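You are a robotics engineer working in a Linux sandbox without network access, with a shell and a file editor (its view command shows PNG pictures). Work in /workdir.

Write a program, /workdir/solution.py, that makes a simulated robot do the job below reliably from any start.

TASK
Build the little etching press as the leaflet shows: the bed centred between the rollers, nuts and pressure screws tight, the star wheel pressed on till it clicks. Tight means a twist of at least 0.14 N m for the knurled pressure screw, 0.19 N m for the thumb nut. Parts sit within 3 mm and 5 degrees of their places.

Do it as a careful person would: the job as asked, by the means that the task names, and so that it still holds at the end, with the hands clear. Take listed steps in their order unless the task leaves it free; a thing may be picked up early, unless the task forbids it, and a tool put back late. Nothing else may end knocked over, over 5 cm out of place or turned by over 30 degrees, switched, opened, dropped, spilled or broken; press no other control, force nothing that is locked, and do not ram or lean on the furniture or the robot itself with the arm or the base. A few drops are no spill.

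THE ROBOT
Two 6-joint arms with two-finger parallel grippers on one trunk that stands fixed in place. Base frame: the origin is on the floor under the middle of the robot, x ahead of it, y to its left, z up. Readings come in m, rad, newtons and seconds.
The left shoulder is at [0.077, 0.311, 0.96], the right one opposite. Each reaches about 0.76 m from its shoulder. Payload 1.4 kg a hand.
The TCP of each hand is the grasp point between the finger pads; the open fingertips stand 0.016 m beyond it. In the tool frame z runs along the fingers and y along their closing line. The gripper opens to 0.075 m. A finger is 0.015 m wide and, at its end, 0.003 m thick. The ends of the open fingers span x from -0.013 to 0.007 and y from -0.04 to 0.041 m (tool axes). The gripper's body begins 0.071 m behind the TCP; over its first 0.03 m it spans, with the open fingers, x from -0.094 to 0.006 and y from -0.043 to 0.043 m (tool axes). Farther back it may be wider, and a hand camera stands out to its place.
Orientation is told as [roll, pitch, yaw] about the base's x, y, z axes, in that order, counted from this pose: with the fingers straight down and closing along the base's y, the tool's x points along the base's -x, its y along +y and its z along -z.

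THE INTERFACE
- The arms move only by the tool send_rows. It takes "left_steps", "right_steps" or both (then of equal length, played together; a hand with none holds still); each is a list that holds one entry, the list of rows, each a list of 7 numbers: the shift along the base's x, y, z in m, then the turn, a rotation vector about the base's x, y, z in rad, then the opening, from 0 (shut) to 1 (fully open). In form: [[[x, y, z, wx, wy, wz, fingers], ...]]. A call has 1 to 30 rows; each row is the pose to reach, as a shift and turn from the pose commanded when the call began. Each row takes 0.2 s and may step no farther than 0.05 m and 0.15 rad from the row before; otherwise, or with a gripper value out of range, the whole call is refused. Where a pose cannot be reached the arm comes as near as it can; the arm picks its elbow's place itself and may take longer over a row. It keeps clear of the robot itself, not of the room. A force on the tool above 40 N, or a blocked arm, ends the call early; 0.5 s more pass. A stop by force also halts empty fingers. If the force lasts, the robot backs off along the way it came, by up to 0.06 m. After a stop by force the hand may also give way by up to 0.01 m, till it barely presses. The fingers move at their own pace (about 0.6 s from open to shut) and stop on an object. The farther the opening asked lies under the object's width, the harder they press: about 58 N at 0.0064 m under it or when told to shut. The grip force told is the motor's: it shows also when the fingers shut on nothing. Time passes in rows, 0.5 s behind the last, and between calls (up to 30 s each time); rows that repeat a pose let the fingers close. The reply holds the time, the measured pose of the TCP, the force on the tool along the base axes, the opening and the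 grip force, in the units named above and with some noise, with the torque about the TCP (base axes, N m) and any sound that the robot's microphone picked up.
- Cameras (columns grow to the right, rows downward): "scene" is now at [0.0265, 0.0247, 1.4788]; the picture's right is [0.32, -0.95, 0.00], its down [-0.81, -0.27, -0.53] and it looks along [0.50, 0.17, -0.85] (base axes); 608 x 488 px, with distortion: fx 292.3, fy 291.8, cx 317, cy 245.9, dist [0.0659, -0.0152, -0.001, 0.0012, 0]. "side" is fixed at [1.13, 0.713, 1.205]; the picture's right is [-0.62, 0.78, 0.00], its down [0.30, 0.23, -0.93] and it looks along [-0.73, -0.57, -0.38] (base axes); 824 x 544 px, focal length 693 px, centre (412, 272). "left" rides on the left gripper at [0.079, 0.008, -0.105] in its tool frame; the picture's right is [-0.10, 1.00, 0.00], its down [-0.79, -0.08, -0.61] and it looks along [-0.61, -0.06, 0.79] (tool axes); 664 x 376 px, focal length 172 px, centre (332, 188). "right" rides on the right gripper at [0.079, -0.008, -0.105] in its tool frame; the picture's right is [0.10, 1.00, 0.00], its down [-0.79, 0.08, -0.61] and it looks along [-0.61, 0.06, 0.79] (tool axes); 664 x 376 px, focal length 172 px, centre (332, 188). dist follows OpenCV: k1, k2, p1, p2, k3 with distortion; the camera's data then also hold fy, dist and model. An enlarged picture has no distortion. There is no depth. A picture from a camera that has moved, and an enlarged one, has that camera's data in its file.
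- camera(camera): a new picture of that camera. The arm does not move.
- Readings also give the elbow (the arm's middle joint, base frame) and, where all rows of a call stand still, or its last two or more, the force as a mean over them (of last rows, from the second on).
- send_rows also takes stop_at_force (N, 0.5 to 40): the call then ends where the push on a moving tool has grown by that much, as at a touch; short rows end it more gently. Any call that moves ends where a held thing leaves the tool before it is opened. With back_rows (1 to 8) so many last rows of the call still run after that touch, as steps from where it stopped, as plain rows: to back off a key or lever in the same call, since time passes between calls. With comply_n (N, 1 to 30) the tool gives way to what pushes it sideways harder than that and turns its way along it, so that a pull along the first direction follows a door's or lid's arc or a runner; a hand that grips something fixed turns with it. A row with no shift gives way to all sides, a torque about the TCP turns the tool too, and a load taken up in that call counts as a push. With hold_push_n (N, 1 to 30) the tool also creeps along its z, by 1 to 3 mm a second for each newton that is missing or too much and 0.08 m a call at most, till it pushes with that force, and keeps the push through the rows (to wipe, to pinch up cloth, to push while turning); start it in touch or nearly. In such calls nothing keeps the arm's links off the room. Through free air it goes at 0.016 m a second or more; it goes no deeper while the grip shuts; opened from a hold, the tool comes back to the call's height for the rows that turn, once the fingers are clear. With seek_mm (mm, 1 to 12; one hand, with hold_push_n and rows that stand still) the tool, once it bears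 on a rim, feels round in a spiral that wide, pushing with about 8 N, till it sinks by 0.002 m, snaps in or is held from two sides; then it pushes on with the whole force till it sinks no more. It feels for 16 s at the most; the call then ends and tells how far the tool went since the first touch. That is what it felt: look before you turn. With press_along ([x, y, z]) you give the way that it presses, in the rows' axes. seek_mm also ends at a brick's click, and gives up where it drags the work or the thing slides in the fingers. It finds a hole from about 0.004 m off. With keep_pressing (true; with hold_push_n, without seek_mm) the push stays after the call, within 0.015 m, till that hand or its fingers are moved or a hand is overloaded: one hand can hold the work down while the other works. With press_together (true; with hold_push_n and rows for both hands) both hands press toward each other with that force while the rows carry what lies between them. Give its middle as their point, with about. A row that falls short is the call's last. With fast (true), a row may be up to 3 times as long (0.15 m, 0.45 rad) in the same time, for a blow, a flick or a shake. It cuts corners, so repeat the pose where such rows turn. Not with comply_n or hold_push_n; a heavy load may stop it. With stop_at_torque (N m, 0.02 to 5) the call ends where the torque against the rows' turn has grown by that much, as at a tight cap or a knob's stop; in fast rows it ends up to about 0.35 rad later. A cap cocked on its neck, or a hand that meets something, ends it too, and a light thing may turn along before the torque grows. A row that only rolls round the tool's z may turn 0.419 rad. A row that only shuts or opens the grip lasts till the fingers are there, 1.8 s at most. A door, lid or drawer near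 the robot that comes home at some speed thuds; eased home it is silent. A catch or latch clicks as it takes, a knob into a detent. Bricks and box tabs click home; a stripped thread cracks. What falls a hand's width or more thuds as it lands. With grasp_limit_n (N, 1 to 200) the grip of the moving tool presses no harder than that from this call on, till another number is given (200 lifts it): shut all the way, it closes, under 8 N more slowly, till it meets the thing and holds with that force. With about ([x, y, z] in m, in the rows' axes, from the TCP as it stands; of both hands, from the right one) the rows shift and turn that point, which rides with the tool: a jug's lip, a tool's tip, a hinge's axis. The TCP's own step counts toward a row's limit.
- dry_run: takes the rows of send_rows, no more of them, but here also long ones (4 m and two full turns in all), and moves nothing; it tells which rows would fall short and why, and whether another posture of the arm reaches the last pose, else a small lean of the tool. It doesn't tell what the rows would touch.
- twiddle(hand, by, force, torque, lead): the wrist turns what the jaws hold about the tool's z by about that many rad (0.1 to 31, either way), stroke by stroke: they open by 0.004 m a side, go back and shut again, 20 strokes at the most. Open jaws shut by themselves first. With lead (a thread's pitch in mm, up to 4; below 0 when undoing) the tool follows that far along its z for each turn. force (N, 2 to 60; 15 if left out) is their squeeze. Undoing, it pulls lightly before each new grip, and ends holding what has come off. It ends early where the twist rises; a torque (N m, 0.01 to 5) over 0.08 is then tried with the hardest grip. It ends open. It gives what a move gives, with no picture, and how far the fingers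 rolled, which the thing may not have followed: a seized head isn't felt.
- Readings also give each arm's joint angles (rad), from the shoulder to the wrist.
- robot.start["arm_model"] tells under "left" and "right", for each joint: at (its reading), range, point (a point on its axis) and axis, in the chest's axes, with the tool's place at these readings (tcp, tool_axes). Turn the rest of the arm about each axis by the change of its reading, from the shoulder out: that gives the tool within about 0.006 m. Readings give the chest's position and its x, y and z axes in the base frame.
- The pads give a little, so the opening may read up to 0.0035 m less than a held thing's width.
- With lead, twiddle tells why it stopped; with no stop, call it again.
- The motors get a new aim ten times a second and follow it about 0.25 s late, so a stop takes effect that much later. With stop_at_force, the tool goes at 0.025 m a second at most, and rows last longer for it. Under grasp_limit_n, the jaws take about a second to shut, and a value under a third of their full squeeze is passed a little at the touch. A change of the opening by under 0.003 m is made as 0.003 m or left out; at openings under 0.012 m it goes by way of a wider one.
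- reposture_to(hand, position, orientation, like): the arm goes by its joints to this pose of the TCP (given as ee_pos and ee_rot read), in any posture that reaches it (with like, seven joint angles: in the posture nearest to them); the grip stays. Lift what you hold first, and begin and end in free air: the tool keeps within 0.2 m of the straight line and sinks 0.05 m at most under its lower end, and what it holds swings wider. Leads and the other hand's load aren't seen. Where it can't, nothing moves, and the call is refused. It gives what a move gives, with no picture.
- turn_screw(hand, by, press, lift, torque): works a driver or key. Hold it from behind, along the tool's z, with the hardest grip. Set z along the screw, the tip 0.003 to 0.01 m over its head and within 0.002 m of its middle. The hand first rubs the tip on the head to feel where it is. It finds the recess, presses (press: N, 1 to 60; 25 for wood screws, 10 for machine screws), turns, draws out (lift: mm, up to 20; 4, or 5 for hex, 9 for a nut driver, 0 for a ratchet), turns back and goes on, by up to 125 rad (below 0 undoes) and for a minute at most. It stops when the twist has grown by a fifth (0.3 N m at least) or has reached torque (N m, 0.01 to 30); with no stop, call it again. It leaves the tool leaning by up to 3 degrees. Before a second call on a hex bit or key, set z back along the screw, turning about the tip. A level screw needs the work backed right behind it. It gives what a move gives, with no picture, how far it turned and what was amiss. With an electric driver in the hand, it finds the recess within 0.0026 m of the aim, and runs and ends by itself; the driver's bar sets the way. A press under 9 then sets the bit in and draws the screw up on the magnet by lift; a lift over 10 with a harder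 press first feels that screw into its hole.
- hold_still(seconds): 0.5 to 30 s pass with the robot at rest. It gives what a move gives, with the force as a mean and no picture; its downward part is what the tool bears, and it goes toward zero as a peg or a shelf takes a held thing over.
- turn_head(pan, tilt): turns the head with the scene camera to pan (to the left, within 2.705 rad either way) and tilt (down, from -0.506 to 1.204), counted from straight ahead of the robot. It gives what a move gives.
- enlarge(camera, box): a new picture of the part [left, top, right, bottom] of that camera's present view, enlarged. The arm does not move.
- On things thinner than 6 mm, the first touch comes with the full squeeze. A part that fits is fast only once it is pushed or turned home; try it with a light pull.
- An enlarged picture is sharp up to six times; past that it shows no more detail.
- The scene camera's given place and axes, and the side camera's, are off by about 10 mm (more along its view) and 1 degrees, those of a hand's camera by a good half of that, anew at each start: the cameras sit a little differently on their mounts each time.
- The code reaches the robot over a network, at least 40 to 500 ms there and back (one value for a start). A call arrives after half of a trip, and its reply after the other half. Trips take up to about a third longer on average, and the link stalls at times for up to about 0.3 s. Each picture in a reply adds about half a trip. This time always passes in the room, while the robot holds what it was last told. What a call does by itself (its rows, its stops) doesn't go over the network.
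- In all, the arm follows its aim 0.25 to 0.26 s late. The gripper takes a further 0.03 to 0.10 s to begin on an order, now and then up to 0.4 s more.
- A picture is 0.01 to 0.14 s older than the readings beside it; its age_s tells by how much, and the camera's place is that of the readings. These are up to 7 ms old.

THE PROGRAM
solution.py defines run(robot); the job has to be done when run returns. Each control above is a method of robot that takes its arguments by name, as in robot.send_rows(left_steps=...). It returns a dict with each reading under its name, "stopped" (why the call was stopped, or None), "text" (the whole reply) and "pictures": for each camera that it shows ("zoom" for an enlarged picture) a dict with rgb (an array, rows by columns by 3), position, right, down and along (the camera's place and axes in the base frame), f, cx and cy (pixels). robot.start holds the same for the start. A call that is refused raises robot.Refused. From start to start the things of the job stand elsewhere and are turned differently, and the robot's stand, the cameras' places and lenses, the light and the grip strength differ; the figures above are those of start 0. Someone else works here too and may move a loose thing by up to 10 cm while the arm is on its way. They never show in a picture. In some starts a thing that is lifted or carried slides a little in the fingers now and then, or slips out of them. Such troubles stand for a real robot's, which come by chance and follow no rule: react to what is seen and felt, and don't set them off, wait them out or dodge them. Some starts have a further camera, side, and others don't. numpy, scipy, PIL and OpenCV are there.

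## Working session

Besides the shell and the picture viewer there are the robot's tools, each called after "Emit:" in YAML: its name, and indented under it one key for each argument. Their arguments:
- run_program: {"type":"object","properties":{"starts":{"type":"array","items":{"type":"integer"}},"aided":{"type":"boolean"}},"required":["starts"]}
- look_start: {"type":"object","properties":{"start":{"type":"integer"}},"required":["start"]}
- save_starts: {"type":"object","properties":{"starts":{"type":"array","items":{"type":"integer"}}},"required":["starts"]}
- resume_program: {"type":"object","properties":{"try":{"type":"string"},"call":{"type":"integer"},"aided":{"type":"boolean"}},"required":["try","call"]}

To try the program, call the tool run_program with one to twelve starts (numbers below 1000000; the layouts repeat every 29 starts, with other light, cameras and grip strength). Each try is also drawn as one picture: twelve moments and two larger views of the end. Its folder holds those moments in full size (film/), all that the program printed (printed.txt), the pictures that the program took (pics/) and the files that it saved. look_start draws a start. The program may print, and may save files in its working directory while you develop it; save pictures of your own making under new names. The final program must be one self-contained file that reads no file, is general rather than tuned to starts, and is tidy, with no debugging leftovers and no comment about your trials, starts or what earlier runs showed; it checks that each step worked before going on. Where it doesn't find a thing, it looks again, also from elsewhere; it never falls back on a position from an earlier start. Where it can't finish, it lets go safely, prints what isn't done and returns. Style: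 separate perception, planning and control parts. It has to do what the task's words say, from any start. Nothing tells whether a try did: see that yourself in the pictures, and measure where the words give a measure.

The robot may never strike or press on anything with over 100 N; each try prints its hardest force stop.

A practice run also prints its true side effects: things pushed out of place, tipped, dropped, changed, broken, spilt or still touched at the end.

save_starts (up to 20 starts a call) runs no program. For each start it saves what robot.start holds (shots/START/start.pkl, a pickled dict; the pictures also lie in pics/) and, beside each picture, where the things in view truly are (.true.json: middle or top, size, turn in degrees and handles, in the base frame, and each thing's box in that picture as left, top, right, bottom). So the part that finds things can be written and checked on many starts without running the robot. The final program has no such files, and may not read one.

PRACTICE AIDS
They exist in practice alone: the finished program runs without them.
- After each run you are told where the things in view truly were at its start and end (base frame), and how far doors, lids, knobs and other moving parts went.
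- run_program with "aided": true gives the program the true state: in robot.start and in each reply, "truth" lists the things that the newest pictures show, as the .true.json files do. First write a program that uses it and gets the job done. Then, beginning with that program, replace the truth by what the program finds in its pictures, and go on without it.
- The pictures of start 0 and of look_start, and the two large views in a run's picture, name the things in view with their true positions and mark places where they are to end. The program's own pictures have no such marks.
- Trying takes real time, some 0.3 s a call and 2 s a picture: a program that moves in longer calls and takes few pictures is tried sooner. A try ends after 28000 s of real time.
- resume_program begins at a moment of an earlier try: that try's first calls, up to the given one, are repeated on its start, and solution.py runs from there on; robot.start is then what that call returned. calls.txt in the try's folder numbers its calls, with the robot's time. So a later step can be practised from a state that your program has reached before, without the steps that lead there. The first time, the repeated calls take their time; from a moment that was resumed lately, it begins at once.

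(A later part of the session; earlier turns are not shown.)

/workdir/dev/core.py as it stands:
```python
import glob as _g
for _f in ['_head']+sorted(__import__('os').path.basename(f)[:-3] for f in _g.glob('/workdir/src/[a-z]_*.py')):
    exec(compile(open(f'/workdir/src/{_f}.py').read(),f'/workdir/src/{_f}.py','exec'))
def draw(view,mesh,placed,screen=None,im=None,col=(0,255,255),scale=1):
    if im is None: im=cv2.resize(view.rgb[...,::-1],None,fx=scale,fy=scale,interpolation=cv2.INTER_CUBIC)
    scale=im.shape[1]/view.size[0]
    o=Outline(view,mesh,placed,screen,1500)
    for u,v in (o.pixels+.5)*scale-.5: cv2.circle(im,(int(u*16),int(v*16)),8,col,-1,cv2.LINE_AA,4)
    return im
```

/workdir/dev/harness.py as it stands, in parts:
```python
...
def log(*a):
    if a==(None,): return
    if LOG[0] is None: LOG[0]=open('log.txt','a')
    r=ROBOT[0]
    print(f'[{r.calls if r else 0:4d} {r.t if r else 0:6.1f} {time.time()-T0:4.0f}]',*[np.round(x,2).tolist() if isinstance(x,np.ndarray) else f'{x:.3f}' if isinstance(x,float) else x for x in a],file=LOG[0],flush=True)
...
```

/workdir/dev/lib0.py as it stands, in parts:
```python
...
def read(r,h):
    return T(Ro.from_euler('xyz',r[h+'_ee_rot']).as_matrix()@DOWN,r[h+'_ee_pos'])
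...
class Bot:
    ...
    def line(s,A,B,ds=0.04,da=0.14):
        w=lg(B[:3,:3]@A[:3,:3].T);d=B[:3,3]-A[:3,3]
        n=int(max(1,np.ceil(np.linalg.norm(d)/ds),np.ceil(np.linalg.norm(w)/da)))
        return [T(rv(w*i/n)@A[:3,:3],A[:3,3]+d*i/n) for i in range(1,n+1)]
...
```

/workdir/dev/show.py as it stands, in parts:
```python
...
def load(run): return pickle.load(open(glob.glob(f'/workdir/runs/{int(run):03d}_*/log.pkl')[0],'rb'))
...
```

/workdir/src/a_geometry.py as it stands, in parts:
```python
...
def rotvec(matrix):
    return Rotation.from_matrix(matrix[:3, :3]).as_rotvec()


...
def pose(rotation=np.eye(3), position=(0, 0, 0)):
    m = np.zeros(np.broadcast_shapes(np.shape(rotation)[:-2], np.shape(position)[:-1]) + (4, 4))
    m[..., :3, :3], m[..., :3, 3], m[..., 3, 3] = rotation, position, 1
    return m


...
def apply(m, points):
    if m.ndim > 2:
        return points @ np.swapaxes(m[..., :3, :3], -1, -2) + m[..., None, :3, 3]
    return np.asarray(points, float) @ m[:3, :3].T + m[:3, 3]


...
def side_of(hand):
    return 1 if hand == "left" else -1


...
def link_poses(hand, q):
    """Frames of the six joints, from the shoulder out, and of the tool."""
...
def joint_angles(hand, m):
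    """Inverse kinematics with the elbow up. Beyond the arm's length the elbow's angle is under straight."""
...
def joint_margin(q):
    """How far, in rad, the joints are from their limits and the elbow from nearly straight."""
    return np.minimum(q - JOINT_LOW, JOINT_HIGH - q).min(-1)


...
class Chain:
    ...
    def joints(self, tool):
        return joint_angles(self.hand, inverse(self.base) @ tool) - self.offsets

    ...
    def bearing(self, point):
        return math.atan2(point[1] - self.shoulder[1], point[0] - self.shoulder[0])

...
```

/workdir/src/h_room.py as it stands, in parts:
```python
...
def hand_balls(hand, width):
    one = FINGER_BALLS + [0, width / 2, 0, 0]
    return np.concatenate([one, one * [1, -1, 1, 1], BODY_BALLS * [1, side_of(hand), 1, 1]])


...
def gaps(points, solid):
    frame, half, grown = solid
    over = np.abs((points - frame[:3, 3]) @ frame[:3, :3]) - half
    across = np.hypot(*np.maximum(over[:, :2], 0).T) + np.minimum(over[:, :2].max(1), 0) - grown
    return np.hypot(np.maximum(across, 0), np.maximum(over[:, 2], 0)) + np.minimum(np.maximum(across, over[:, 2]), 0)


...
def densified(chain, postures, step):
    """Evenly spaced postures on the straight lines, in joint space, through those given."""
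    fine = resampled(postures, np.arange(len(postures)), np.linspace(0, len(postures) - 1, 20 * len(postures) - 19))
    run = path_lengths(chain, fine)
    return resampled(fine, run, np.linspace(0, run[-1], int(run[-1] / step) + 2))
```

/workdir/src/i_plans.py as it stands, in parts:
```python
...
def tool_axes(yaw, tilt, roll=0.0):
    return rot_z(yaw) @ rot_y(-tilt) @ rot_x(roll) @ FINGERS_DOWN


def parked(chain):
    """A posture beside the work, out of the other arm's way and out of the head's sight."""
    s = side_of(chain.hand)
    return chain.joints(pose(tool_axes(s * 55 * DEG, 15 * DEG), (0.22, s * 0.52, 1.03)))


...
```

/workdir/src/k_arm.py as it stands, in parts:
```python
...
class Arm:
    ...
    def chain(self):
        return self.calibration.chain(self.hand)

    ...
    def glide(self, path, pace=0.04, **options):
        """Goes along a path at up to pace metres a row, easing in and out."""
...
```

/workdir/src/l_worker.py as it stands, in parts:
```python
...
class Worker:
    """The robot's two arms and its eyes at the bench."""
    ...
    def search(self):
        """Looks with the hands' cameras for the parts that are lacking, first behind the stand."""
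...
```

```bash
cd /workdir/dev; cat > exp.py <<'E'
from harness import *
import harness
def main(old):
    robot=ROBOT[0];w=Worker(robot);rng=np.random.default_rng(1);out=[]
    for hand in HANDS:
        arm=w.arms[hand];s=side_of(hand)
        q0=arm.chain.joints(pose(tool_axes(-s*.3,30*DEG),(.42,s*.2,1.02)))
        arm.glide(densified(arm.chain,[arm.q,q0],.01))
        n=0
        while n<(450 if hand=='right' else 150):
            p=np.array([rng.uniform(.18,.5),s*rng.uniform(-.2,.35),rng.uniform(.75,1.05)])
            t=pose(tool_axes(arm.chain.bearing(p)+rng.uniform(-1.8,1.8),rng.uniform(-10,70)*DEG),p)
            q=joint_angles(hand,t)
            if joint_margin(q)<.1: continue
            L=link_poses(hand,q)
            if min(np.hypot(*m[:2,3]) for m in L[3:])>.3: continue
            n+=1;o=arm.command
            row=np.r_[t[:3,3]-o[:3,3],rotvec(t[:3,:3]@o[:3,:3].T),1].tolist()
            r=robot._r.dry_run(**{hand+'_steps':[[row]]})
            out.append((hand,q,r['text']))
        if hand=='right':
            q=np.array([.97,.178,2.655,-.576,1.896,.334])
            for k in range(2):
                arm.glide(densified(arm.chain,[arm.q,q],.01));log(arm.reply['text'],arm.q-q,[k for k in arm.reply])
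            arm.glide(densified(arm.chain,[arm.q,q0],.01));log(arm.reply['text'],(arm.q-q0)*1000)
        arm.glide(densified(arm.chain,[arm.q,parked(arm.chain)],.01))
    pickle.dump(out,open('/workdir/dev/dry.pkl','wb'))
E
echo "released exp" > flags.txt
```

```text
(no output)
```

Emit:
run_program:
  starts: [13]
  aided: true

```text
start 13: the program ran to its end; ended at 50 s after 607 calls; force stops 0; side effects: none; picture: runs/043_start13/film.png
truly, at the start (base frame, m): press stand middle [0.619, 0.142, 0.825], turned -96.0 degrees; long drive roller middle [0.427, 0.456, 0.765], turned 48.0 degrees; short pressure roller middle [0.48, 0.511, 0.765], turned -152.0 degrees; press bed middle [0.492, 0.306, 0.751], turned -95.0 degrees; bearing block middle [0.419, 0.088, 0.754], turned 30.0 degrees; bridge middle [0.682, 0.534, 0.748], turned 78.0 degrees; bearing block middle [0.35, 0.111, 0.754], turned -119.0 degrees; bridge middle [0.703, 0.327, 0.748], turned -2.0 degrees; knurled pressure screw middle [0.67, -0.199, 0.768], turned -58.0 degrees; thumb nut middle [0.427, -0.046, 0.747], turned -72.0 degrees; thumb nut middle [0.379, -0.169, 0.747], turned -10.0 degrees; knurled pressure screw middle [0.701, -0.25, 0.768], turned -58.0 degrees; thumb nut middle [0.47, -0.279, 0.747], turned -107.0 degrees; thumb nut middle [0.391, -0.218, 0.747], turned -80.0 degrees; star wheel middle [0.552, -0.042, 0.754], turned -41.0 degrees; roller cradle middle [0.45, 0.488, 0.747], turned -53.0 degrees
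truly, at the end (base frame, m): press stand middle [0.619, 0.142, 0.825], turned -96.0 degrees; long drive roller middle [0.427, 0.456, 0.765], turned 48.0 degrees; short pressure roller middle [0.48, 0.511, 0.765], turned -152.0 degrees; press bed middle [0.492, 0.306, 0.751], turned -95.0 degrees; bearing block middle [0.419, 0.088, 0.754], turned 30.0 degrees; bridge middle [0.682, 0.534, 0.748], turned 78.0 degrees; bearing block middle [0.35, 0.111, 0.754], turned -119.0 degrees; bridge middle [0.703, 0.327, 0.748], turned -2.0 degrees; knurled pressure screw middle [0.67, -0.199, 0.768], turned -58.0 degrees; thumb nut middle [0.427, -0.046, 0.747], turned -72.0 degrees; thumb nut middle [0.379, -0.169, 0.747], turned -10.0 degrees; knurled pressure screw middle [0.701, -0.25, 0.768], turned -58.0 degrees; thumb nut middle [0.47, -0.279, 0.747], turned -107.0 degrees; thumb nut middle [0.391, -0.218, 0.747], turned -80.0 degrees; star wheel middle [0.552, -0.042, 0.754], turned -41.0 degrees; roller cradle middle [0.45, 0.488, 0.747], turned -53.0 degrees
```

```bash
cd /workdir/dev; echo released > flags.txt; grep -v "^left_\|^right_\|^chest\|^time\|TEXT" ../runs/043_start13/log.txt | cut -c1-700 | head -20; python - <<'E'
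import pickle,re,collections
D=pickle.load(open('dry.pkl','rb'))
C=collections.Counter(re.sub(r'-?[0-9]+\.?[0-9]*','N',t) for h,q,t in D)
for t,n in C.most_common(12): print(n,t[:400])
E
```

```text
[   1    3.0    1] MOVED press stand [619.0, 142.0, 825.0, -96.0]
[   4   42.6   57] time_s: 42.6
right hand out of reach, approached as far as the arm can: row 10 (row 10: the arm would meet the robot's body; short by 0.017 m and 0.035 rad)
right joints allow a turn about the tool's z of: [0.0, -2.443]
head pan, tilt: [0.307, 0.977] [-0.03, -0.0, -0.03, -0.01, -0.0, -0.01] ['stopped', 'text', 'time_s', 'left_ee_pos', 'left_ee_rot', 'left_contact_force', 'left_moment', 'left_gripper_width', 'left_grasp_force', 'left_joint angles', 'left_elbow', 'right_ee_pos', 'right_ee_rot', 'right_contact_force', 'right_moment', 'right_gripper_width', 'right_grasp_force', 'right_joint angles', 'right_elbow', 'right hand out of reach, approached as far as the arm can', "right joints allow a turn about the tool's z of", 'chest position', 'chest axes', 'head pan, tilt', 'truth', 'pictures']
[   5   43.8   58] time_s: 43.8
right hand out of reach, approached as far as the arm can: row 3 (row 3: the arm would meet the robot's body; short by 0.003 m and 0.0 rad)
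right joints allow a turn about the tool's z of: [0.0, -2.443]
head pan, tilt: [0.307, 0.977] [-0.03, -0.0, -0.03, -0.0, 0.01, 0.0] ['stopped', 'text', 'time_s', 'left_ee_pos', 'left_ee_rot', 'left_contact_force', 'left_moment', 'left_gripper_width', 'left_grasp_force', 'left_joint angles', 'left_elbow', 'right_ee_pos', 'right_ee_rot', 'right_contact_force', 'right_moment', 'right_gripper_width', 'right_grasp_force', 'right_joint angles', 'right_elbow', 'right hand out of reach, approached as far as the arm can', "right joints allow a turn about the tool's z of", 'chest position', 'chest axes', 'head pan, tilt', 'truth', 'pictures']
[   6   46.6   60] time_s: 46.6
right joints allow a turn about the tool's z of: [2.094, -2.094]
head pan, tilt: [0.307, 0.977] [9.39, 37.94, -80.36, -5.3, 10.65, 38.17]
482 every row is in reach
67 right hand would fall short: row N (row N: the arm would meet the robot's body; short by N m and N rad; no clear posture reaches the last pose from here; it does with the tool turned by [N, N, N] rad about the base axes)
20 left hand would fall short: row N (row N: the arm would meet the robot's body; short by N m and N rad; no clear posture reaches the last pose from here; it does with the tool turned by [N, N, N] rad about the base axes)
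19 right hand would fall short: row N (row N: the arm would meet the robot's body; short by N m and N rad; no clear posture reaches the last pose from here)
11 left hand would fall short: row N (row N: the arm would meet the robot's body; short by N m and N rad; no clear posture reaches the last pose from here)
1 left hand would fall short: row N (row N: the arm would meet the robot's body; short by N m and N rad; another posture of the arm reaches the last pose)
```

```bash
cd /workdir/dev; cat > t14.py <<'E'
from core import *
import pickle,re
from scipy.optimize import minimize
D=pickle.load(open('dry.pkl','rb'))
P=[];Y=[];S=[]
for h,q,t in D:
    L=link_poses(h,q);g=[(L[-1],hand_balls(h,.075)[-60:])]+[(L[k],s) for k,s in LINK_BALLS]
    P.append(np.concatenate([np.c_[apply(m,s[:,:3]),s[:,3]] for m,s in g]));Y.append('short' in t);m=re.search(r'short by ([0-9.]+)',t);S.append(float(m.group(1)) if m else 0)
P=np.array(P);Y=np.array(Y);S=np.array(S)
def G(x):
    s=box((-200,x[0]),(-abs(x[1]),abs(x[1])),(0,1500),x[2]);return gaps(P[...,:3].reshape(-1,3),s).reshape(P.shape[:2])-P[...,3]
def cost(x):
    g=G(x).min(1);return np.log1p(np.exp(np.clip(np.where(Y,g,-g)/.004,-30,3))).sum()
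for x0 in ([100,100,10],[0,10,130],[50,50,80]):
    r=minimize(cost,x0,method='Nelder-Mead');g=G(r.x).min(1);print(r.x,r.fun,'false free',np.sort(g[Y])[-14:].round(3),'false blocked',np.sort(g[~Y])[:10].round(3))
k=G(r.x).argmin(1);print(np.bincount(k[Y]))
for i in np.flatnonzero(Y&(g>0.002)): print(D[i][0],D[i][1].round(2),k[i],g[i].round(3),S[i],P[i,k[i]].round(3))
L=link_poses('right',np.array([.946,.196,2.619,-.555,1.889,.328]));s=box((-200,r.x[0]),(-abs(r.x[1]),abs(r.x[1])),(0,1500),r.x[2])
print([(gaps(apply(L[k],b[:,:3]),s)-b[:,3]).round(3) for k,b in LINK_BALLS])
E
python t14.py
```

```text
[-154.44444444  153.88888889   17.61111111] 359.73330748574676 false free [0.274 0.275 0.276 0.277 0.279 0.28  0.28  0.281 0.282 0.282 0.286 0.296
 0.298 0.299] false blocked [0.15  0.156 0.164 0.164 0.166 0.167 0.169 0.17  0.17  0.171]
[ 2.73148148e-03  1.25000000e+01 -1.48777778e+02] 359.73330748574676 false free [0.329 0.333 0.339 0.339 0.34  0.342 0.344 0.358 0.36  0.364 0.369 0.372
 0.391 0.393] false blocked [0.175 0.18  0.181 0.196 0.198 0.2   0.201 0.203 0.204 0.208]
[  32.5  112.5 -184. ] 359.73330748574676 false free [0.299 0.301 0.301 0.301 0.306 0.307 0.308 0.308 0.311 0.313 0.314 0.316
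 0.323 0.324] false blocked [0.171 0.179 0.181 0.182 0.187 0.19  0.193 0.196 0.196 0.197]
[ 0  0  5  0  0  0  0  0  0  0  0  0  0  0  0  0  0  0  0  0  0  4  0  0
  0  0  0  0  0  0  0  0  0  0  0  0  0  0  0  0  0  0  0  0  0  0  0  0
  0  0  0  0  0  0  0  0  0  0  0 28 63  3  2  3  5  1  1  3]
left [1.31 0.75 1.53 0.44 2.27 0.95] 60 0.241 0.044 [0.132 0.026 1.161 0.042]
left [ 0.84  0.2   2.33  0.57  1.04 -1.48] 2 0.278 0.014 [0.137 0.072 0.9   0.01 ]
left [1.2  0.53 2.12 0.06 2.19 0.9 ] 59 0.253 0.085 [ 0.124 -0.009  0.809  0.022]
left [ 1.08  0.23  2.6   0.32  1.63 -1.29] 2 0.245 0.073 [0.102 0.13  0.811 0.01 ]
left [1.37 0.91 1.34 0.73 2.1  1.26] 59 0.21 0.079 [ 0.068 -0.144  0.833  0.022]
left [1.08 0.48 2.11 0.26 1.75 0.53] 59 0.261 0.026 [0.131 0.06  0.858 0.022]
left [ 1.3   0.35  2.38 -0.51  2.01  0.31] 60 0.221 0.067 [0.111 0.118 1.177 0.042]
left [1.29 1.03 1.3  0.84 2.61 1.62] 60 0.262 0.065 [ 0.152 -0.018  1.097  0.042]
left [ 1.07  0.17  2.74 -0.45  1.7   0.16] 61 0.256 0.073 [0.131 0.17  1.127 0.042]
left [ 0.91 -0.31  2.82  0.7   2.29  1.68] 59 0.231 0.028 [0.082 0.161 0.853 0.022]
left [ 0.73 -0.09  2.58  0.64  1.67  1.5 ] 59 0.236 0.026 [0.106 0.09  0.929 0.022]
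left [ 1.17  1.02  1.18  0.95  1.42 -1.59] 60 0.296 0.01 [ 0.187 -0.003  1.113  0.042]
left [ 1.2   0.48  2.27  0.46  1.69 -1.03] 60 0.249 0.079 [0.139 0.094 1.162 0.042]
left [ 1.3   0.76  2.14 -0.55  2.55  0.69] 60 0.244 0.082 [0.134 0.035 1.108 0.042]
left [ 1.24  0.58  2.75 -0.92  2.38  0.68] 64 0.23 0.133 [0.118 0.132 0.929 0.042]
left [ 1.27  0.72  1.85 -0.04  1.93  0.46] 60 0.25 0.107 [0.141 0.036 1.142 0.042]
left [1.12 0.72 1.7  0.73 1.73 1.66] 59 0.253 0.004 [ 0.123 -0.115  0.871  0.022]
left [ 0.13  0.17  2.77  0.29  0.56 -1.68] 2 0.308 0.029 [0.153 0.173 0.891 0.01 ]
left [ 1.29  1.08  1.06  0.97  1.39 -1.39] 60 0.261 0.088 [ 0.152 -0.022  1.104  0.042]
left [ 0.86  0.03  2.48  0.74  1.24 -1.87] 2 0.261 0.033 [0.11  0.153 0.894 0.01 ]
left [ 1.16  0.7   2.57 -1.26  1.37 -0.1 ] 64 0.256 0.087 [0.147 0.1   0.911 0.042]
left [ 0.83 -0.25  2.8   0.7   2.57  1.71] 59 0.278 0.042 [0.122 0.187 0.836 0.022]
left [ 1.29  0.74  1.88 -0.08  2.03  0.57] 60 0.247 0.125 [0.137 0.031 1.134 0.042]
left [1.35 1.04 1.09 0.92 1.89 1.3 ] 59 0.225 0.05 [ 0.059 -0.169  0.851  0.022]
left [ 0.92  0.35  2.55 -0.48  0.97 -0.58] 60 0.286 0.025 [0.171 0.154 1.164 0.042]
left [ 1.23  0.9   1.02  1.01  1.08 -1.13] 60 0.271 0.023 [0.162 0.014 1.161 0.042]
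left [ 1.09  0.1   2.73 -0.09  2.41  1.06] 59 0.242 0.066 [0.112 0.12  0.807 0.022]
left [ 1.36  0.87  2.16 -0.95  2.3   0.37] 60 0.23 0.142 [0.12  0.018 1.076 0.042]
left [ 1.42 -0.78  2.9   0.2   2.33  0.57] 67 0.203 0.023 [0.087 0.122 1.076 0.036]
left [ 1.09  0.84  1.48  0.71  0.93 -1.38] 2 0.297 0.011 [ 0.156 -0.111  0.872  0.01 ]
left [ 1.27  0.01  2.62 -0.15  2.09  0.57] 59 0.218 0.025 [0.088 0.105 0.854 0.022]
left [ 1.43  0.93  1.03  1.22  1.71 -1.32] 60 0.213 0.03 [ 0.103 -0.007  1.151  0.042]
right [ 0.79  0.72  2.73 -1.29  0.79 -0.43] 64 0.307 0.014 [ 0.185 -0.174  0.907  0.042]
right [ 0.97  0.31  2.61 -0.3   1.03 -0.73] 60 0.276 0.076 [ 0.158 -0.158  1.166  0.042]
right [ 0.75 -1.03  2.72  0.54  1.81  0.18] 65 0.301 0.031 [ 0.114 -0.25   1.105  0.042]
right [ 1.26  0.64  2.05 -0.56  1.56 -0.01] 60 0.248 0.052 [ 0.138 -0.053  1.143  0.042]
right [ 1.2   1.06  1.01  1.08  1.58 -0.72] 60 0.288 0.005 [0.179 0.01  1.112 0.042]
right [1.22 0.64 1.69 0.53 1.59 0.07] 60 0.261 0.033 [ 0.151 -0.055  1.174  0.042]
right [ 1.09  0.26  2.3   0.02  1.09 -0.64] 60 0.255 0.045 [ 0.14  -0.148  1.197  0.042]
right [1.29 1.1  0.92 1.04 2.09 1.41] 60 0.262 0.052 [0.153 0.022 1.108 0.042]
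right [ 1.34  0.23  2.71 -0.44  2.06  0.56] 59 0.2 0.094 [ 0.07  -0.115  0.804  0.022]
right [ 0.86  0.24  2.58  0.25  1.27 -1.35] 21 0.277 0.057 [ 0.131 -0.097  0.852  0.005]
right [ 0.85  0.19  2.66 -0.29  0.8  -0.82] 60 0.289 0.051 [ 0.156 -0.191  1.179  0.042]
right [ 0.85  0.14  2.59  0.28  1.55 -0.14] 60 0.288 0.043 [ 0.151 -0.197  1.19   0.042]
right [1.3  0.92 1.26 0.96 1.86 1.58] 59 0.234 0.028 [0.075 0.17  0.871 0.022]
right [ 1.17 -1.14  2.54  0.78  2.46  0.49] 67 0.257 0.021 [ 0.105 -0.194  1.191  0.036]
right [ 1.16  0.38  2.2  -0.28  1.99  0.35] 60 0.25 0.03 [ 0.14  -0.115  1.185  0.042]
right [ 1.35  0.27  2.19 -0.02  2.34  0.69] 60 0.21 0.004 [ 0.098 -0.13   1.206  0.042]
right [ 1.06 -0.14  2.71 -0.3   2.13  0.42] 63 0.257 0.008 [ 0.131 -0.173  1.082  0.042]
right [ 0.74 -0.29  2.53  0.9   1.83  1.56] 59 0.232 0.009 [ 0.103 -0.106  0.955  0.022]
right [ 0.97  0.43  2.08  0.69  1.58 -0.12] 60 0.292 0.009 [ 0.182 -0.123  1.186  0.042]
right [1.4  1.   1.06 0.94 2.53 1.39] 60 0.226 0.065 [0.116 0.018 1.129 0.042]
right [ 1.1   0.26  2.36 -0.12  1.4  -0.23] 60 0.252 0.027 [ 0.136 -0.149  1.194  0.042]
right [1.08 0.15 2.7  0.54 2.25 1.95] 59 0.214 0.078 [ 0.085 -0.109  0.81   0.022]
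right [ 0.93  0.39  2.18  0.64  1.14 -1.74] 60 0.293 0.023 [ 0.181 -0.136  1.186  0.042]
right [0.65 0.19 2.68 0.39 2.34 1.74] 59 0.301 0.071 [ 0.169 -0.14   0.801  0.022]
right [ 0.74  0.02  2.66  0.14  1.19 -0.83] 60 0.299 0.021 [ 0.139 -0.228  1.197  0.042]
right [1.14 0.31 2.31 0.32 1.72 0.63] 59 0.214 0.045 [ 0.085 -0.099  0.878  0.022]
right [1.31 1.1  0.82 1.11 1.78 1.09] 59 0.233 0.01 [0.082 0.164 0.902 0.022]
right [0.97 0.37 2.4  0.31 1.8  1.31] 59 0.227 0.038 [ 0.097 -0.05   0.85   0.022]
right [ 1.36  1.04  0.89  1.23  1.66 -1.34] 60 0.238 0.026 [0.128 0.018 1.127 0.042]
right [ 1.23  0.66  1.86  0.17  1.35 -0.43] 60 0.257 0.083 [ 0.148 -0.049  1.155  0.042]
right [ 0.86 -1.14  2.42  1.06  2.14  0.48] 67 0.293 0.027 [ 0.127 -0.222  1.201  0.036]
right [1.29 0.52 1.93 0.04 2.11 0.6 ] 60 0.234 0.038 [ 0.124 -0.073  1.181  0.042]
right [ 1.01  0.42  2.22  0.49  1.57 -0.11] 60 0.281 0.04 [ 0.171 -0.122  1.176  0.042]
right [ 0.91  0.57  2.36 -0.44  0.64 -0.8 ] 60 0.313 0.028 [ 0.203 -0.115  1.137  0.042]
right [1.44 1.17 1.02 0.92 2.49 1.54] 60 0.215 0.173 [0.105 0.044 1.077 0.042]
right [ 0.64  0.48  2.62 -0.27  0.45 -1.22] 21 0.311 0.04 [ 0.165 -0.082  0.884  0.005]
right [ 0.68  0.24  2.63  0.3   1.58 -0.49] 60 0.316 0.041 [ 0.181 -0.202  1.175  0.042]
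right [ 0.93  0.43  2.76 -1.15  1.02 -0.25] 64 0.283 0.039 [ 0.167 -0.156  0.953  0.042]
right [ 1.06 -0.07  2.53  0.22  1.49 -0.17] 62 0.258 0.031 [ 0.134 -0.17   1.136  0.042]
right [ 1.19  0.64  1.72  0.33  1.53 -0.08] 60 0.268 0.009 [ 0.159 -0.057  1.171  0.042]
right [ 1.18  0.52  1.92  0.22  1.49 -0.15] 60 0.26 0.025 [ 0.151 -0.081  1.181  0.042]
right [1.28 0.89 1.2  0.85 2.39 1.29] 60 0.256 0.028 [ 0.147 -0.006  1.149  0.042]
right [ 0.94 -0.05  2.35  0.7   1.55 -0.16] 61 0.275 0.012 [ 0.135 -0.196  1.196  0.042]
right [ 0.43 -1.01  2.59  0.57  1.66  0.06] 64 0.324 0.008 [ 0.098 -0.282  1.158  0.042]
right [1.16 0.73 2.19 0.08 2.76 1.41] 60 0.277 0.017 [ 0.167 -0.054  1.11   0.042]
right [-0.39 -1.38  2.71  1.    1.25 -0.29] 60 0.255 0.099 [-0.121 -0.225  1.082  0.042]
right [ 0.91 -0.97  2.51  0.81  1.91  0.31] 66 0.285 0.025 [ 0.142 -0.196  1.159  0.036]
right [ 0.9   0.34  2.56 -0.49  0.96 -0.56] 60 0.289 0.014 [ 0.172 -0.157  1.165  0.042]
right [ 1.38  0.56  2.16 -0.58  2.38  0.44] 60 0.215 0.102 [ 0.106 -0.064  1.152  0.042]
right [ 1.05  0.77  1.65  0.72  1.01 -1.57] 60 0.314 0.02 [ 0.204 -0.049  1.143  0.042]
right [ 1.28  0.56  1.96 -0.29  1.85  0.21] 60 0.239 0.054 [ 0.13  -0.067  1.171  0.042]
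right [1.16 0.57 1.94 0.09 2.36 0.86] 60 0.267 0.009 [ 0.158 -0.074  1.169  0.042]
right [ 1.24 -0.07  2.71 -0.2   2.18  0.59] 59 0.223 0.029 [ 0.093 -0.119  0.849  0.022]
right [ 0.81 -0.01  2.7   0.17  1.92  0.86] 59 0.241 0.019 [ 0.1   -0.154  0.86   0.022]
right [1.4  0.72 1.53 0.94 2.69 1.63] 60 0.218 0.054 [ 0.109 -0.025  1.166  0.042]
right [1.37 1.03 1.14 0.93 2.1  1.48] 60 0.235 0.091 [0.125 0.023 1.112 0.042]
right [1.29 1.11 0.79 1.32 2.36 1.68] 60 0.262 0.03 [0.152 0.019 1.116 0.042]
right [1.49 0.77 1.84 0.1  2.6  1.08] 60 0.192 0.152 [ 0.082 -0.015  1.129  0.042]
right [1.11 0.54 1.95 0.32 2.22 1.05] 60 0.276 0.045 [ 0.166 -0.084  1.175  0.042]
right [ 0.7   0.13  2.84 -0.68  0.72 -0.59] 60 0.306 0.022 [ 0.155 -0.22   1.173  0.042]
right [1.12 0.49 2.04 0.62 2.47 1.58] 60 0.268 0.051 [ 0.159 -0.094  1.178  0.042]
right [ 0.95  0.19  2.59  0.36  1.42 -1.54] 21 0.26 0.062 [ 0.113 -0.12   0.849  0.005]
right [1.   0.25 2.3  0.56 1.78 1.44] 59 0.226 0.009 [ 0.097 -0.027  0.897  0.022]
right [ 1.12  0.18  2.6   0.36  1.59 -1.3 ] 21 0.24 0.075 [ 0.093 -0.112  0.839  0.005]
right [1.06 0.47 2.31 0.12 2.27 1.21] 59 0.271 0.085 [ 0.141 -0.032  0.793  0.022]
right [1.28 1.2  0.78 1.12 2.12 1.5 ] 60 0.268 0.084 [0.159 0.031 1.086 0.042]
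right [ 0.76  0.01  2.81 -0.14  1.35 -0.41] 61 0.297 0.037 [ 0.144 -0.221  1.138  0.042]
right [1.42 0.48 1.96 0.95 2.53 1.87] 60 0.203 0.045 [ 0.094 -0.076  1.187  0.042]
right [1.3  0.29 2.13 0.34 1.99 0.79] 59 0.204 0.009 [ 0.075 -0.026  0.892  0.022]
right [ 1.19  0.2   2.08  0.44  1.54 -0.08] 60 0.237 0.021 [ 0.118 -0.153  1.225  0.042]
right [1.16 1.   1.21 0.89 2.16 1.49] 60 0.301 0.034 [ 0.191 -0.002  1.116  0.042]
right [1.29 0.45 2.16 0.18 2.03 0.86] 59 0.206 0.057 [ 0.077 -0.013  0.838  0.022]
right [1.15 1.16 0.91 1.01 1.67 1.04] 59 0.279 0.021 [0.145 0.143 0.864 0.022]
right [ 0.65 -0.28  2.8   0.1   2.57  0.97] 62 0.308 0.005 [ 0.131 -0.246  1.119  0.042]
right [ 1.24  0.69  1.69  0.05  1.56 -0.02] 60 0.257 0.016 [ 0.148 -0.041  1.161  0.042]
right [1.33 0.8  1.7  0.07 2.12 0.69] 60 0.238 0.132 [ 0.129 -0.014  1.13   0.042]
right [1.14 0.64 1.63 0.96 1.54 0.31] 59 0.272 0.026 [ 0.142 -0.045  0.951  0.022]
right [1.23 0.75 1.42 0.79 1.59 0.11] 60 0.263 0.024 [ 0.154 -0.033  1.169  0.042]
right [1.26 0.93 1.33 0.42 1.83 0.47] 60 0.268 0.07 [0.158 0.    1.126 0.042]
right [0.9  0.54 2.62 0.14 2.65 1.75] 59 0.296 0.083 [ 0.164 -0.138  0.729  0.022]
right [ 0.46 -0.81  2.51  0.74  1.7   0.15] 63 0.323 0.01 [ 0.097 -0.282  1.174  0.042]
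right [ 1.09  0.52  2.08  0.61  1.6  -0.47] 60 0.277 0.033 [ 0.167 -0.093  1.17   0.042]
right [ 1.17  0.66  1.88  0.61  1.32 -1.6 ] 60 0.274 0.073 [ 0.164 -0.056  1.153  0.042]
right [ 0.92  0.09  2.89 -0.28  2.2   0.9 ] 59 0.247 0.08 [ 0.101 -0.163  0.8    0.022]
right [1.46 0.16 2.65 0.23 2.68 1.45] 63 0.19 0.081 [ 0.081 -0.115  1.046  0.042]
right [ 1.3   0.86  1.03  1.11  1.43 -0.78] 60 0.248 0.019 [ 0.139 -0.015  1.17   0.042]
[array([0.274, 0.277, 0.281, 0.286, 0.292]), array([0.307, 0.348, 0.358])]
```

```bash
cd /workdir/dev; python - <<'E'
s=open('t14.py').read();s=s[:s.index('def G(x)')]
s+='''
from scipy.optimize import differential_evolution as de
def solids(x): return [box((-200,x[0]),(-abs(x[1]),abs(x[1])),(x[2],1500),x[3]),box((-200,x[4]),(-abs(x[5]),abs(x[5])),(0,1500),x[6])]
F=P[...,:3].reshape(-1,3)
def G(x): return np.min([gaps(F,s) for s in solids(x)],0).reshape(P.shape[:2])-P[...,3]
def cost(x):
    g=G(x).min(1);return (np.where(Y,2,1)*np.sqrt(np.log1p(np.exp(np.clip(np.where(Y,g,-g)/.004,-30,30))))).sum()
r=de(cost,[(0,200),(0,260),(800,1150),(0,120),(0,200),(0,200),(0,120)],popsize=8,maxiter=40,seed=0,polish=False)
g=G(r.x).min(1);print(r.x.round(),r.fun,'\\nfalse free',np.sort(g[Y])[-24:].round(3),'\\nfalse blocked',np.sort(g[~Y])[:24].round(3),(g[~Y]<0).sum())
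k=G(r.x).argmin(1)
for i in np.flatnonzero(Y&(g>0.005))[:12]: print(D[i][0],D[i][1].round(2),k[i],g[i].round(3),S[i],P[i,k[i]].round(3))
print()
for i in np.flatnonzero(~Y&(g<-0.005))[:12]: print(D[i][0],D[i][1].round(2),k[i],g[i].round(3),S[i],P[i,k[i]].round(3))
L=link_poses('right',np.array([.946,.196,2.619,-.555,1.889,.328]))
print([(gaps(apply(L[k],b[:,:3]),s)-b[:,3]).round(3) for k,b in LINK_BALLS for s in solids(r.x)])
'''
open('t14.py','w').write(s)
E
python t14.py; python - <<'E'
import pickle,numpy as np,cv2
D=pickle.load(open('/workdir/dev/dry.pkl','rb'))
im=np.full((500,1000,3),255,np.uint8)
for h,q,t in D:
    c=(0,0,255) if 'short' in t else (0,160,0)
    cv2.circle(im,(int(150+q[0]*200),int(300-q[1]*150)),3,c,-1);cv2.circle(im,(int(650+q[0]*200),int(480-q[2]*150)),3,c,-1)
for x in (150,350,650,850): cv2.line(im,(x,0),(x,500),(0,0,0))
cv2.line(im,(0,300),(500,300),(0,0,0))
for k in (1,2,3): cv2.line(im,(500,480-150*k),(1000,480-150*k),(0,0,0))
cv2.imwrite('/workdir/dev/v/a.png',im)
E
```

```text
[  1. 128. 821.  84. 129.   1.   4.] 570.8651364236844 
false free [0.032 0.032 0.037 0.039 0.04  0.04  0.04  0.041 0.042 0.042 0.043 0.045
 0.045 0.047 0.05  0.054 0.055 0.055 0.056 0.061 0.064 0.066 0.069 0.075] 
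false blocked [-0.065 -0.058 -0.057 -0.055 -0.054 -0.047 -0.047 -0.045 -0.044 -0.043
 -0.042 -0.042 -0.042 -0.041 -0.04  -0.04  -0.04  -0.039 -0.039 -0.039
 -0.038 -0.037 -0.037 -0.036] 95
left [ 0.84  0.2   2.33  0.57  1.04 -1.48] 2 0.042 0.014 [0.137 0.072 0.9   0.01 ]
left [ 1.08  0.23  2.6   0.32  1.63 -1.29] 2 0.01 0.073 [0.102 0.13  0.811 0.01 ]
left [1.08 0.48 2.11 0.26 1.75 0.53] 59 0.024 0.026 [0.131 0.06  0.858 0.022]
left [ 1.07  0.17  2.74 -0.45  1.7   0.16] 60 0.009 0.073 [0.125 0.18  1.176 0.042]
left [ 1.17  1.02  1.18  0.95  1.42 -1.59] 60 0.012 0.01 [ 0.187 -0.003  1.113  0.042]
left [1.12 0.72 1.7  0.73 1.73 1.66] 59 0.016 0.004 [ 0.123 -0.115  0.871  0.022]
left [ 0.13  0.17  2.77  0.29  0.56 -1.68] 2 0.064 0.029 [0.153 0.173 0.891 0.01 ]
left [ 0.86  0.03  2.48  0.74  1.24 -1.87] 2 0.018 0.033 [0.11  0.153 0.894 0.01 ]
left [ 1.16  0.7   2.57 -1.26  1.37 -0.1 ] 50 0.012 0.087 [0.178 0.011 0.866 0.034]
left [ 0.83 -0.25  2.8   0.7   2.57  1.71] 59 0.029 0.042 [0.122 0.187 0.836 0.022]
left [ 0.92  0.35  2.55 -0.48  0.97 -0.58] 4 0.017 0.025 [ 0.16  -0.007  0.866  0.01 ]
left [ 1.09  0.1   2.73 -0.09  2.41  1.06] 60 0.006 0.066 [0.116 0.193 1.184 0.042]

left [1.35 0.6  1.42 0.41 2.33 0.67] 61 -0.034 0.0 [0.124 0.013 1.185 0.042]
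left [1.38 0.43 1.72 0.63 2.71 1.18] 62 -0.038 0.0 [0.116 0.01  1.163 0.042]
left [1.13 0.3  2.   0.79 1.98 1.41] 59 -0.012 0.0 [ 0.098 -0.015  0.926  0.022]
left [1.13 0.17 2.06 0.68 2.26 1.22] 59 -0.011 0.0 [0.125 0.016 0.923 0.022]
left [1.31 0.65 1.46 0.6  2.59 1.09] 61 -0.037 0.0 [0.137 0.004 1.164 0.042]
left [ 1.27 -0.    2.04  1.1   2.1   1.57] 59 -0.055 0.0 [0.051 0.029 0.986 0.022]
left [ 1.29  0.76  1.06  1.18  1.4  -0.87] 61 -0.023 0.0 [ 0.15  -0.01   1.184  0.042]
left [1.19 0.58 1.51 1.   1.86 1.38] 59 -0.006 0.0 [ 0.101 -0.095  0.955  0.022]
left [ 1.36  0.09  2.05 -0.14  2.07  0.22] 65 -0.037 0.0 [ 0.127 -0.01   1.125  0.042]
left [ 1.06 -0.2   2.12  1.    2.12  1.17] 59 -0.016 0.0 [0.091 0.09  1.006 0.022]
left [1.37 0.16 2.31 0.25 2.32 0.98] 59 -0.036 0.0 [0.071 0.034 0.871 0.022]
left [ 1.36 -0.01  2.32 -0.11  1.88  0.22] 61 -0.031 0.0 [0.089 0.163 1.194 0.042]
[array([0.029, 0.034, 0.04 , 0.047, 0.054]), array([0.134, 0.122, 0.111, 0.102, 0.095]), array([0.071, 0.112, 0.122]), array([0.082, 0.079, 0.082])]
```

View /workdir/dev/v/a.png

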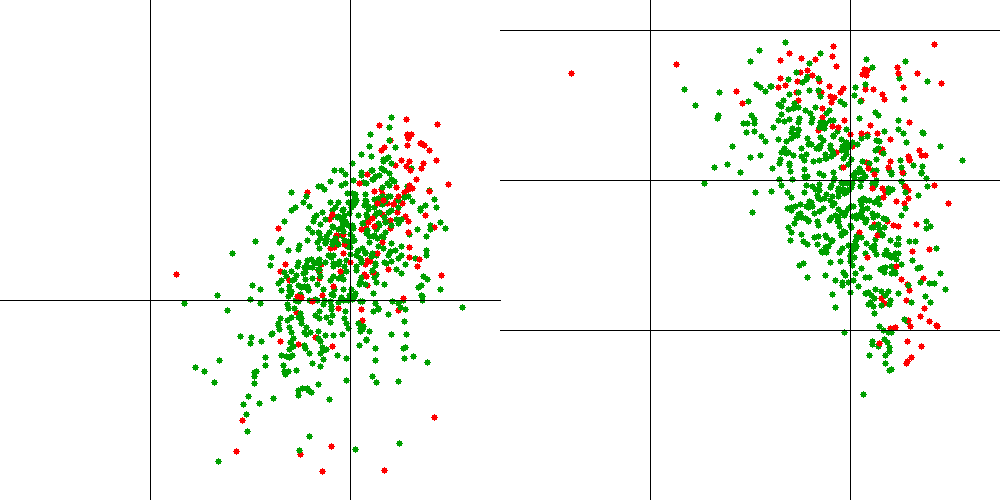

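View /workdir/start0/pics/000_side.png

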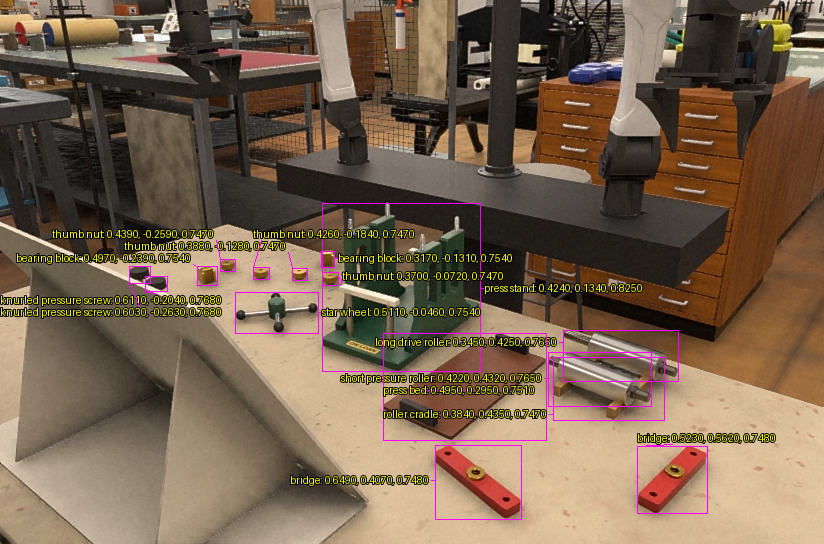

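```bash
cd /workdir/dev; python - <<'E'
s=open('t14.py').read()
s=s.replace("[box((-200,x[0]),(-abs(x[1]),abs(x[1])),(x[2],1500),x[3]),box((-200,x[4]),(-abs(x[5]),abs(x[5])),(0,1500),x[6])]","[box((-100,x[0]),(-460,460),(x[1],x[2])),box((x[3],x[3]),(0,0),(0,1500),x[4])]")
s=s.replace("[(0,200),(0,260),(800,1150),(0,120),(0,200),(0,200),(0,120)]","[(100,200),(700,860),(870,950),(-30,80),(0,80)]")
open('t14.py','w').write(s)
E
python t14.py
```

```text
[177. 734. 870.  -2.   3.] 219.17729802912675 
false free [-0.001 -0.001 -0.001  0.001  0.001  0.001  0.003  0.008  0.01   0.013
  0.014  0.016  0.017  0.022  0.047  0.053  0.056  0.056  0.059  0.09
  0.098  0.099  0.102  0.121] 
false blocked [-0.023 -0.021 -0.019 -0.018 -0.017 -0.017 -0.017 -0.017 -0.016 -0.015
 -0.015 -0.014 -0.014 -0.012 -0.011 -0.011 -0.011 -0.011 -0.01  -0.01
 -0.009 -0.009 -0.008 -0.008] 38
left [ 0.73 -0.09  2.58  0.64  1.67  1.5 ] 38 0.014 0.026 [0.173 0.152 0.889 0.005]
left [ 1.23  0.9   1.02  1.01  1.08 -1.13] 1 0.016 0.023 [ 0.174 -0.146  0.894  0.008]
left [ 1.43  0.93  1.03  1.22  1.71 -1.32] 0 0.008 0.03 [ 0.155 -0.11   0.886  0.008]
right [ 0.75 -1.03  2.72  0.54  1.81  0.18] 59 0.056 0.031 [ 0.103 -0.255  0.949  0.022]
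right [ 1.17 -1.14  2.54  0.78  2.46  0.49] 59 0.098 0.021 [ 0.087 -0.242  0.99   0.022]
right [ 0.74 -0.29  2.53  0.9   1.83  1.56] 1 0.022 0.009 [ 0.147 -0.209  0.901  0.008]
right [ 0.86 -1.14  2.42  1.06  2.14  0.48] 59 0.121 0.027 [ 0.056 -0.276  1.013  0.022]
right [ 1.06 -0.07  2.53  0.22  1.49 -0.17] 59 0.01 0.031 [ 0.154 -0.19   0.903  0.022]
right [ 0.94 -0.05  2.35  0.7   1.55 -0.16] 32 0.056 0.012 [ 0.154 -0.116  0.931  0.005]
right [ 0.43 -1.01  2.59  0.57  1.66  0.06] 59 0.09 0.008 [ 0.127 -0.275  0.982  0.022]
right [-0.39 -1.38  2.71  1.    1.25 -0.29] 59 0.053 0.099 [ 0.046 -0.325  0.945  0.022]
right [ 0.91 -0.97  2.51  0.81  1.91  0.31] 59 0.102 0.025 [ 0.078 -0.254  0.994  0.022]

left [1.08 0.51 2.02 0.43 1.63 0.34] 59 -0.014 0.0 [0.144 0.077 0.879 0.022]
left [ 1.21  0.81  2.04 -0.63  2.31  0.46] 51 -0.009 0.0 [ 0.199 -0.072  0.884  0.034]
left [1.37 0.16 2.31 0.25 2.32 0.98] 59 -0.021 0.0 [0.071 0.034 0.871 0.022]
left [1.24 0.61 1.57 0.7  2.61 1.27] 59 -0.017 0.0 [ 0.174 -0.099  0.875  0.022]
left [ 1.15  0.67  2.26 -0.34  2.65  0.95] 51 -0.015 0.0 [ 0.193 -0.005  0.88   0.034]
left [ 1.21  1.22  0.74  1.28  1.58 -0.06] 8 -0.011 0.0 [ 0.177 -0.143  0.831  0.01 ]
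left [ 1.22  0.79  1.39  0.96  1.69 -1.58] 2 -0.017 0.0 [ 0.171 -0.076  0.861  0.01 ]
right [1.11 0.96 1.23 1.02 2.11 1.69] 59 -0.009 0.0 [0.19  0.156 0.837 0.022]
right [1.2  0.31 2.06 0.74 2.26 1.53] 59 -0.01 0.0 [0.106 0.01  0.883 0.022]
right [1.06 0.15 2.27 0.8  2.27 1.7 ] 59 -0.011 0.0 [ 0.125 -0.041  0.881  0.022]
right [ 0.8  -0.35  2.77  0.44  2.07  1.03] 59 -0.01 0.0 [ 0.085 -0.171  0.882  0.022]
right [ 0.74 -0.12  2.58  0.85  2.26  1.84] 59 -0.017 0.0 [ 0.147 -0.126  0.875  0.022]
[array([0.269, 0.222, 0.174, 0.132, 0.094]), array([0.188, 0.185, 0.182, 0.181, 0.18 ]), array([0.072, 0.103, 0.124]), array([0.182, 0.203, 0.209])]
```

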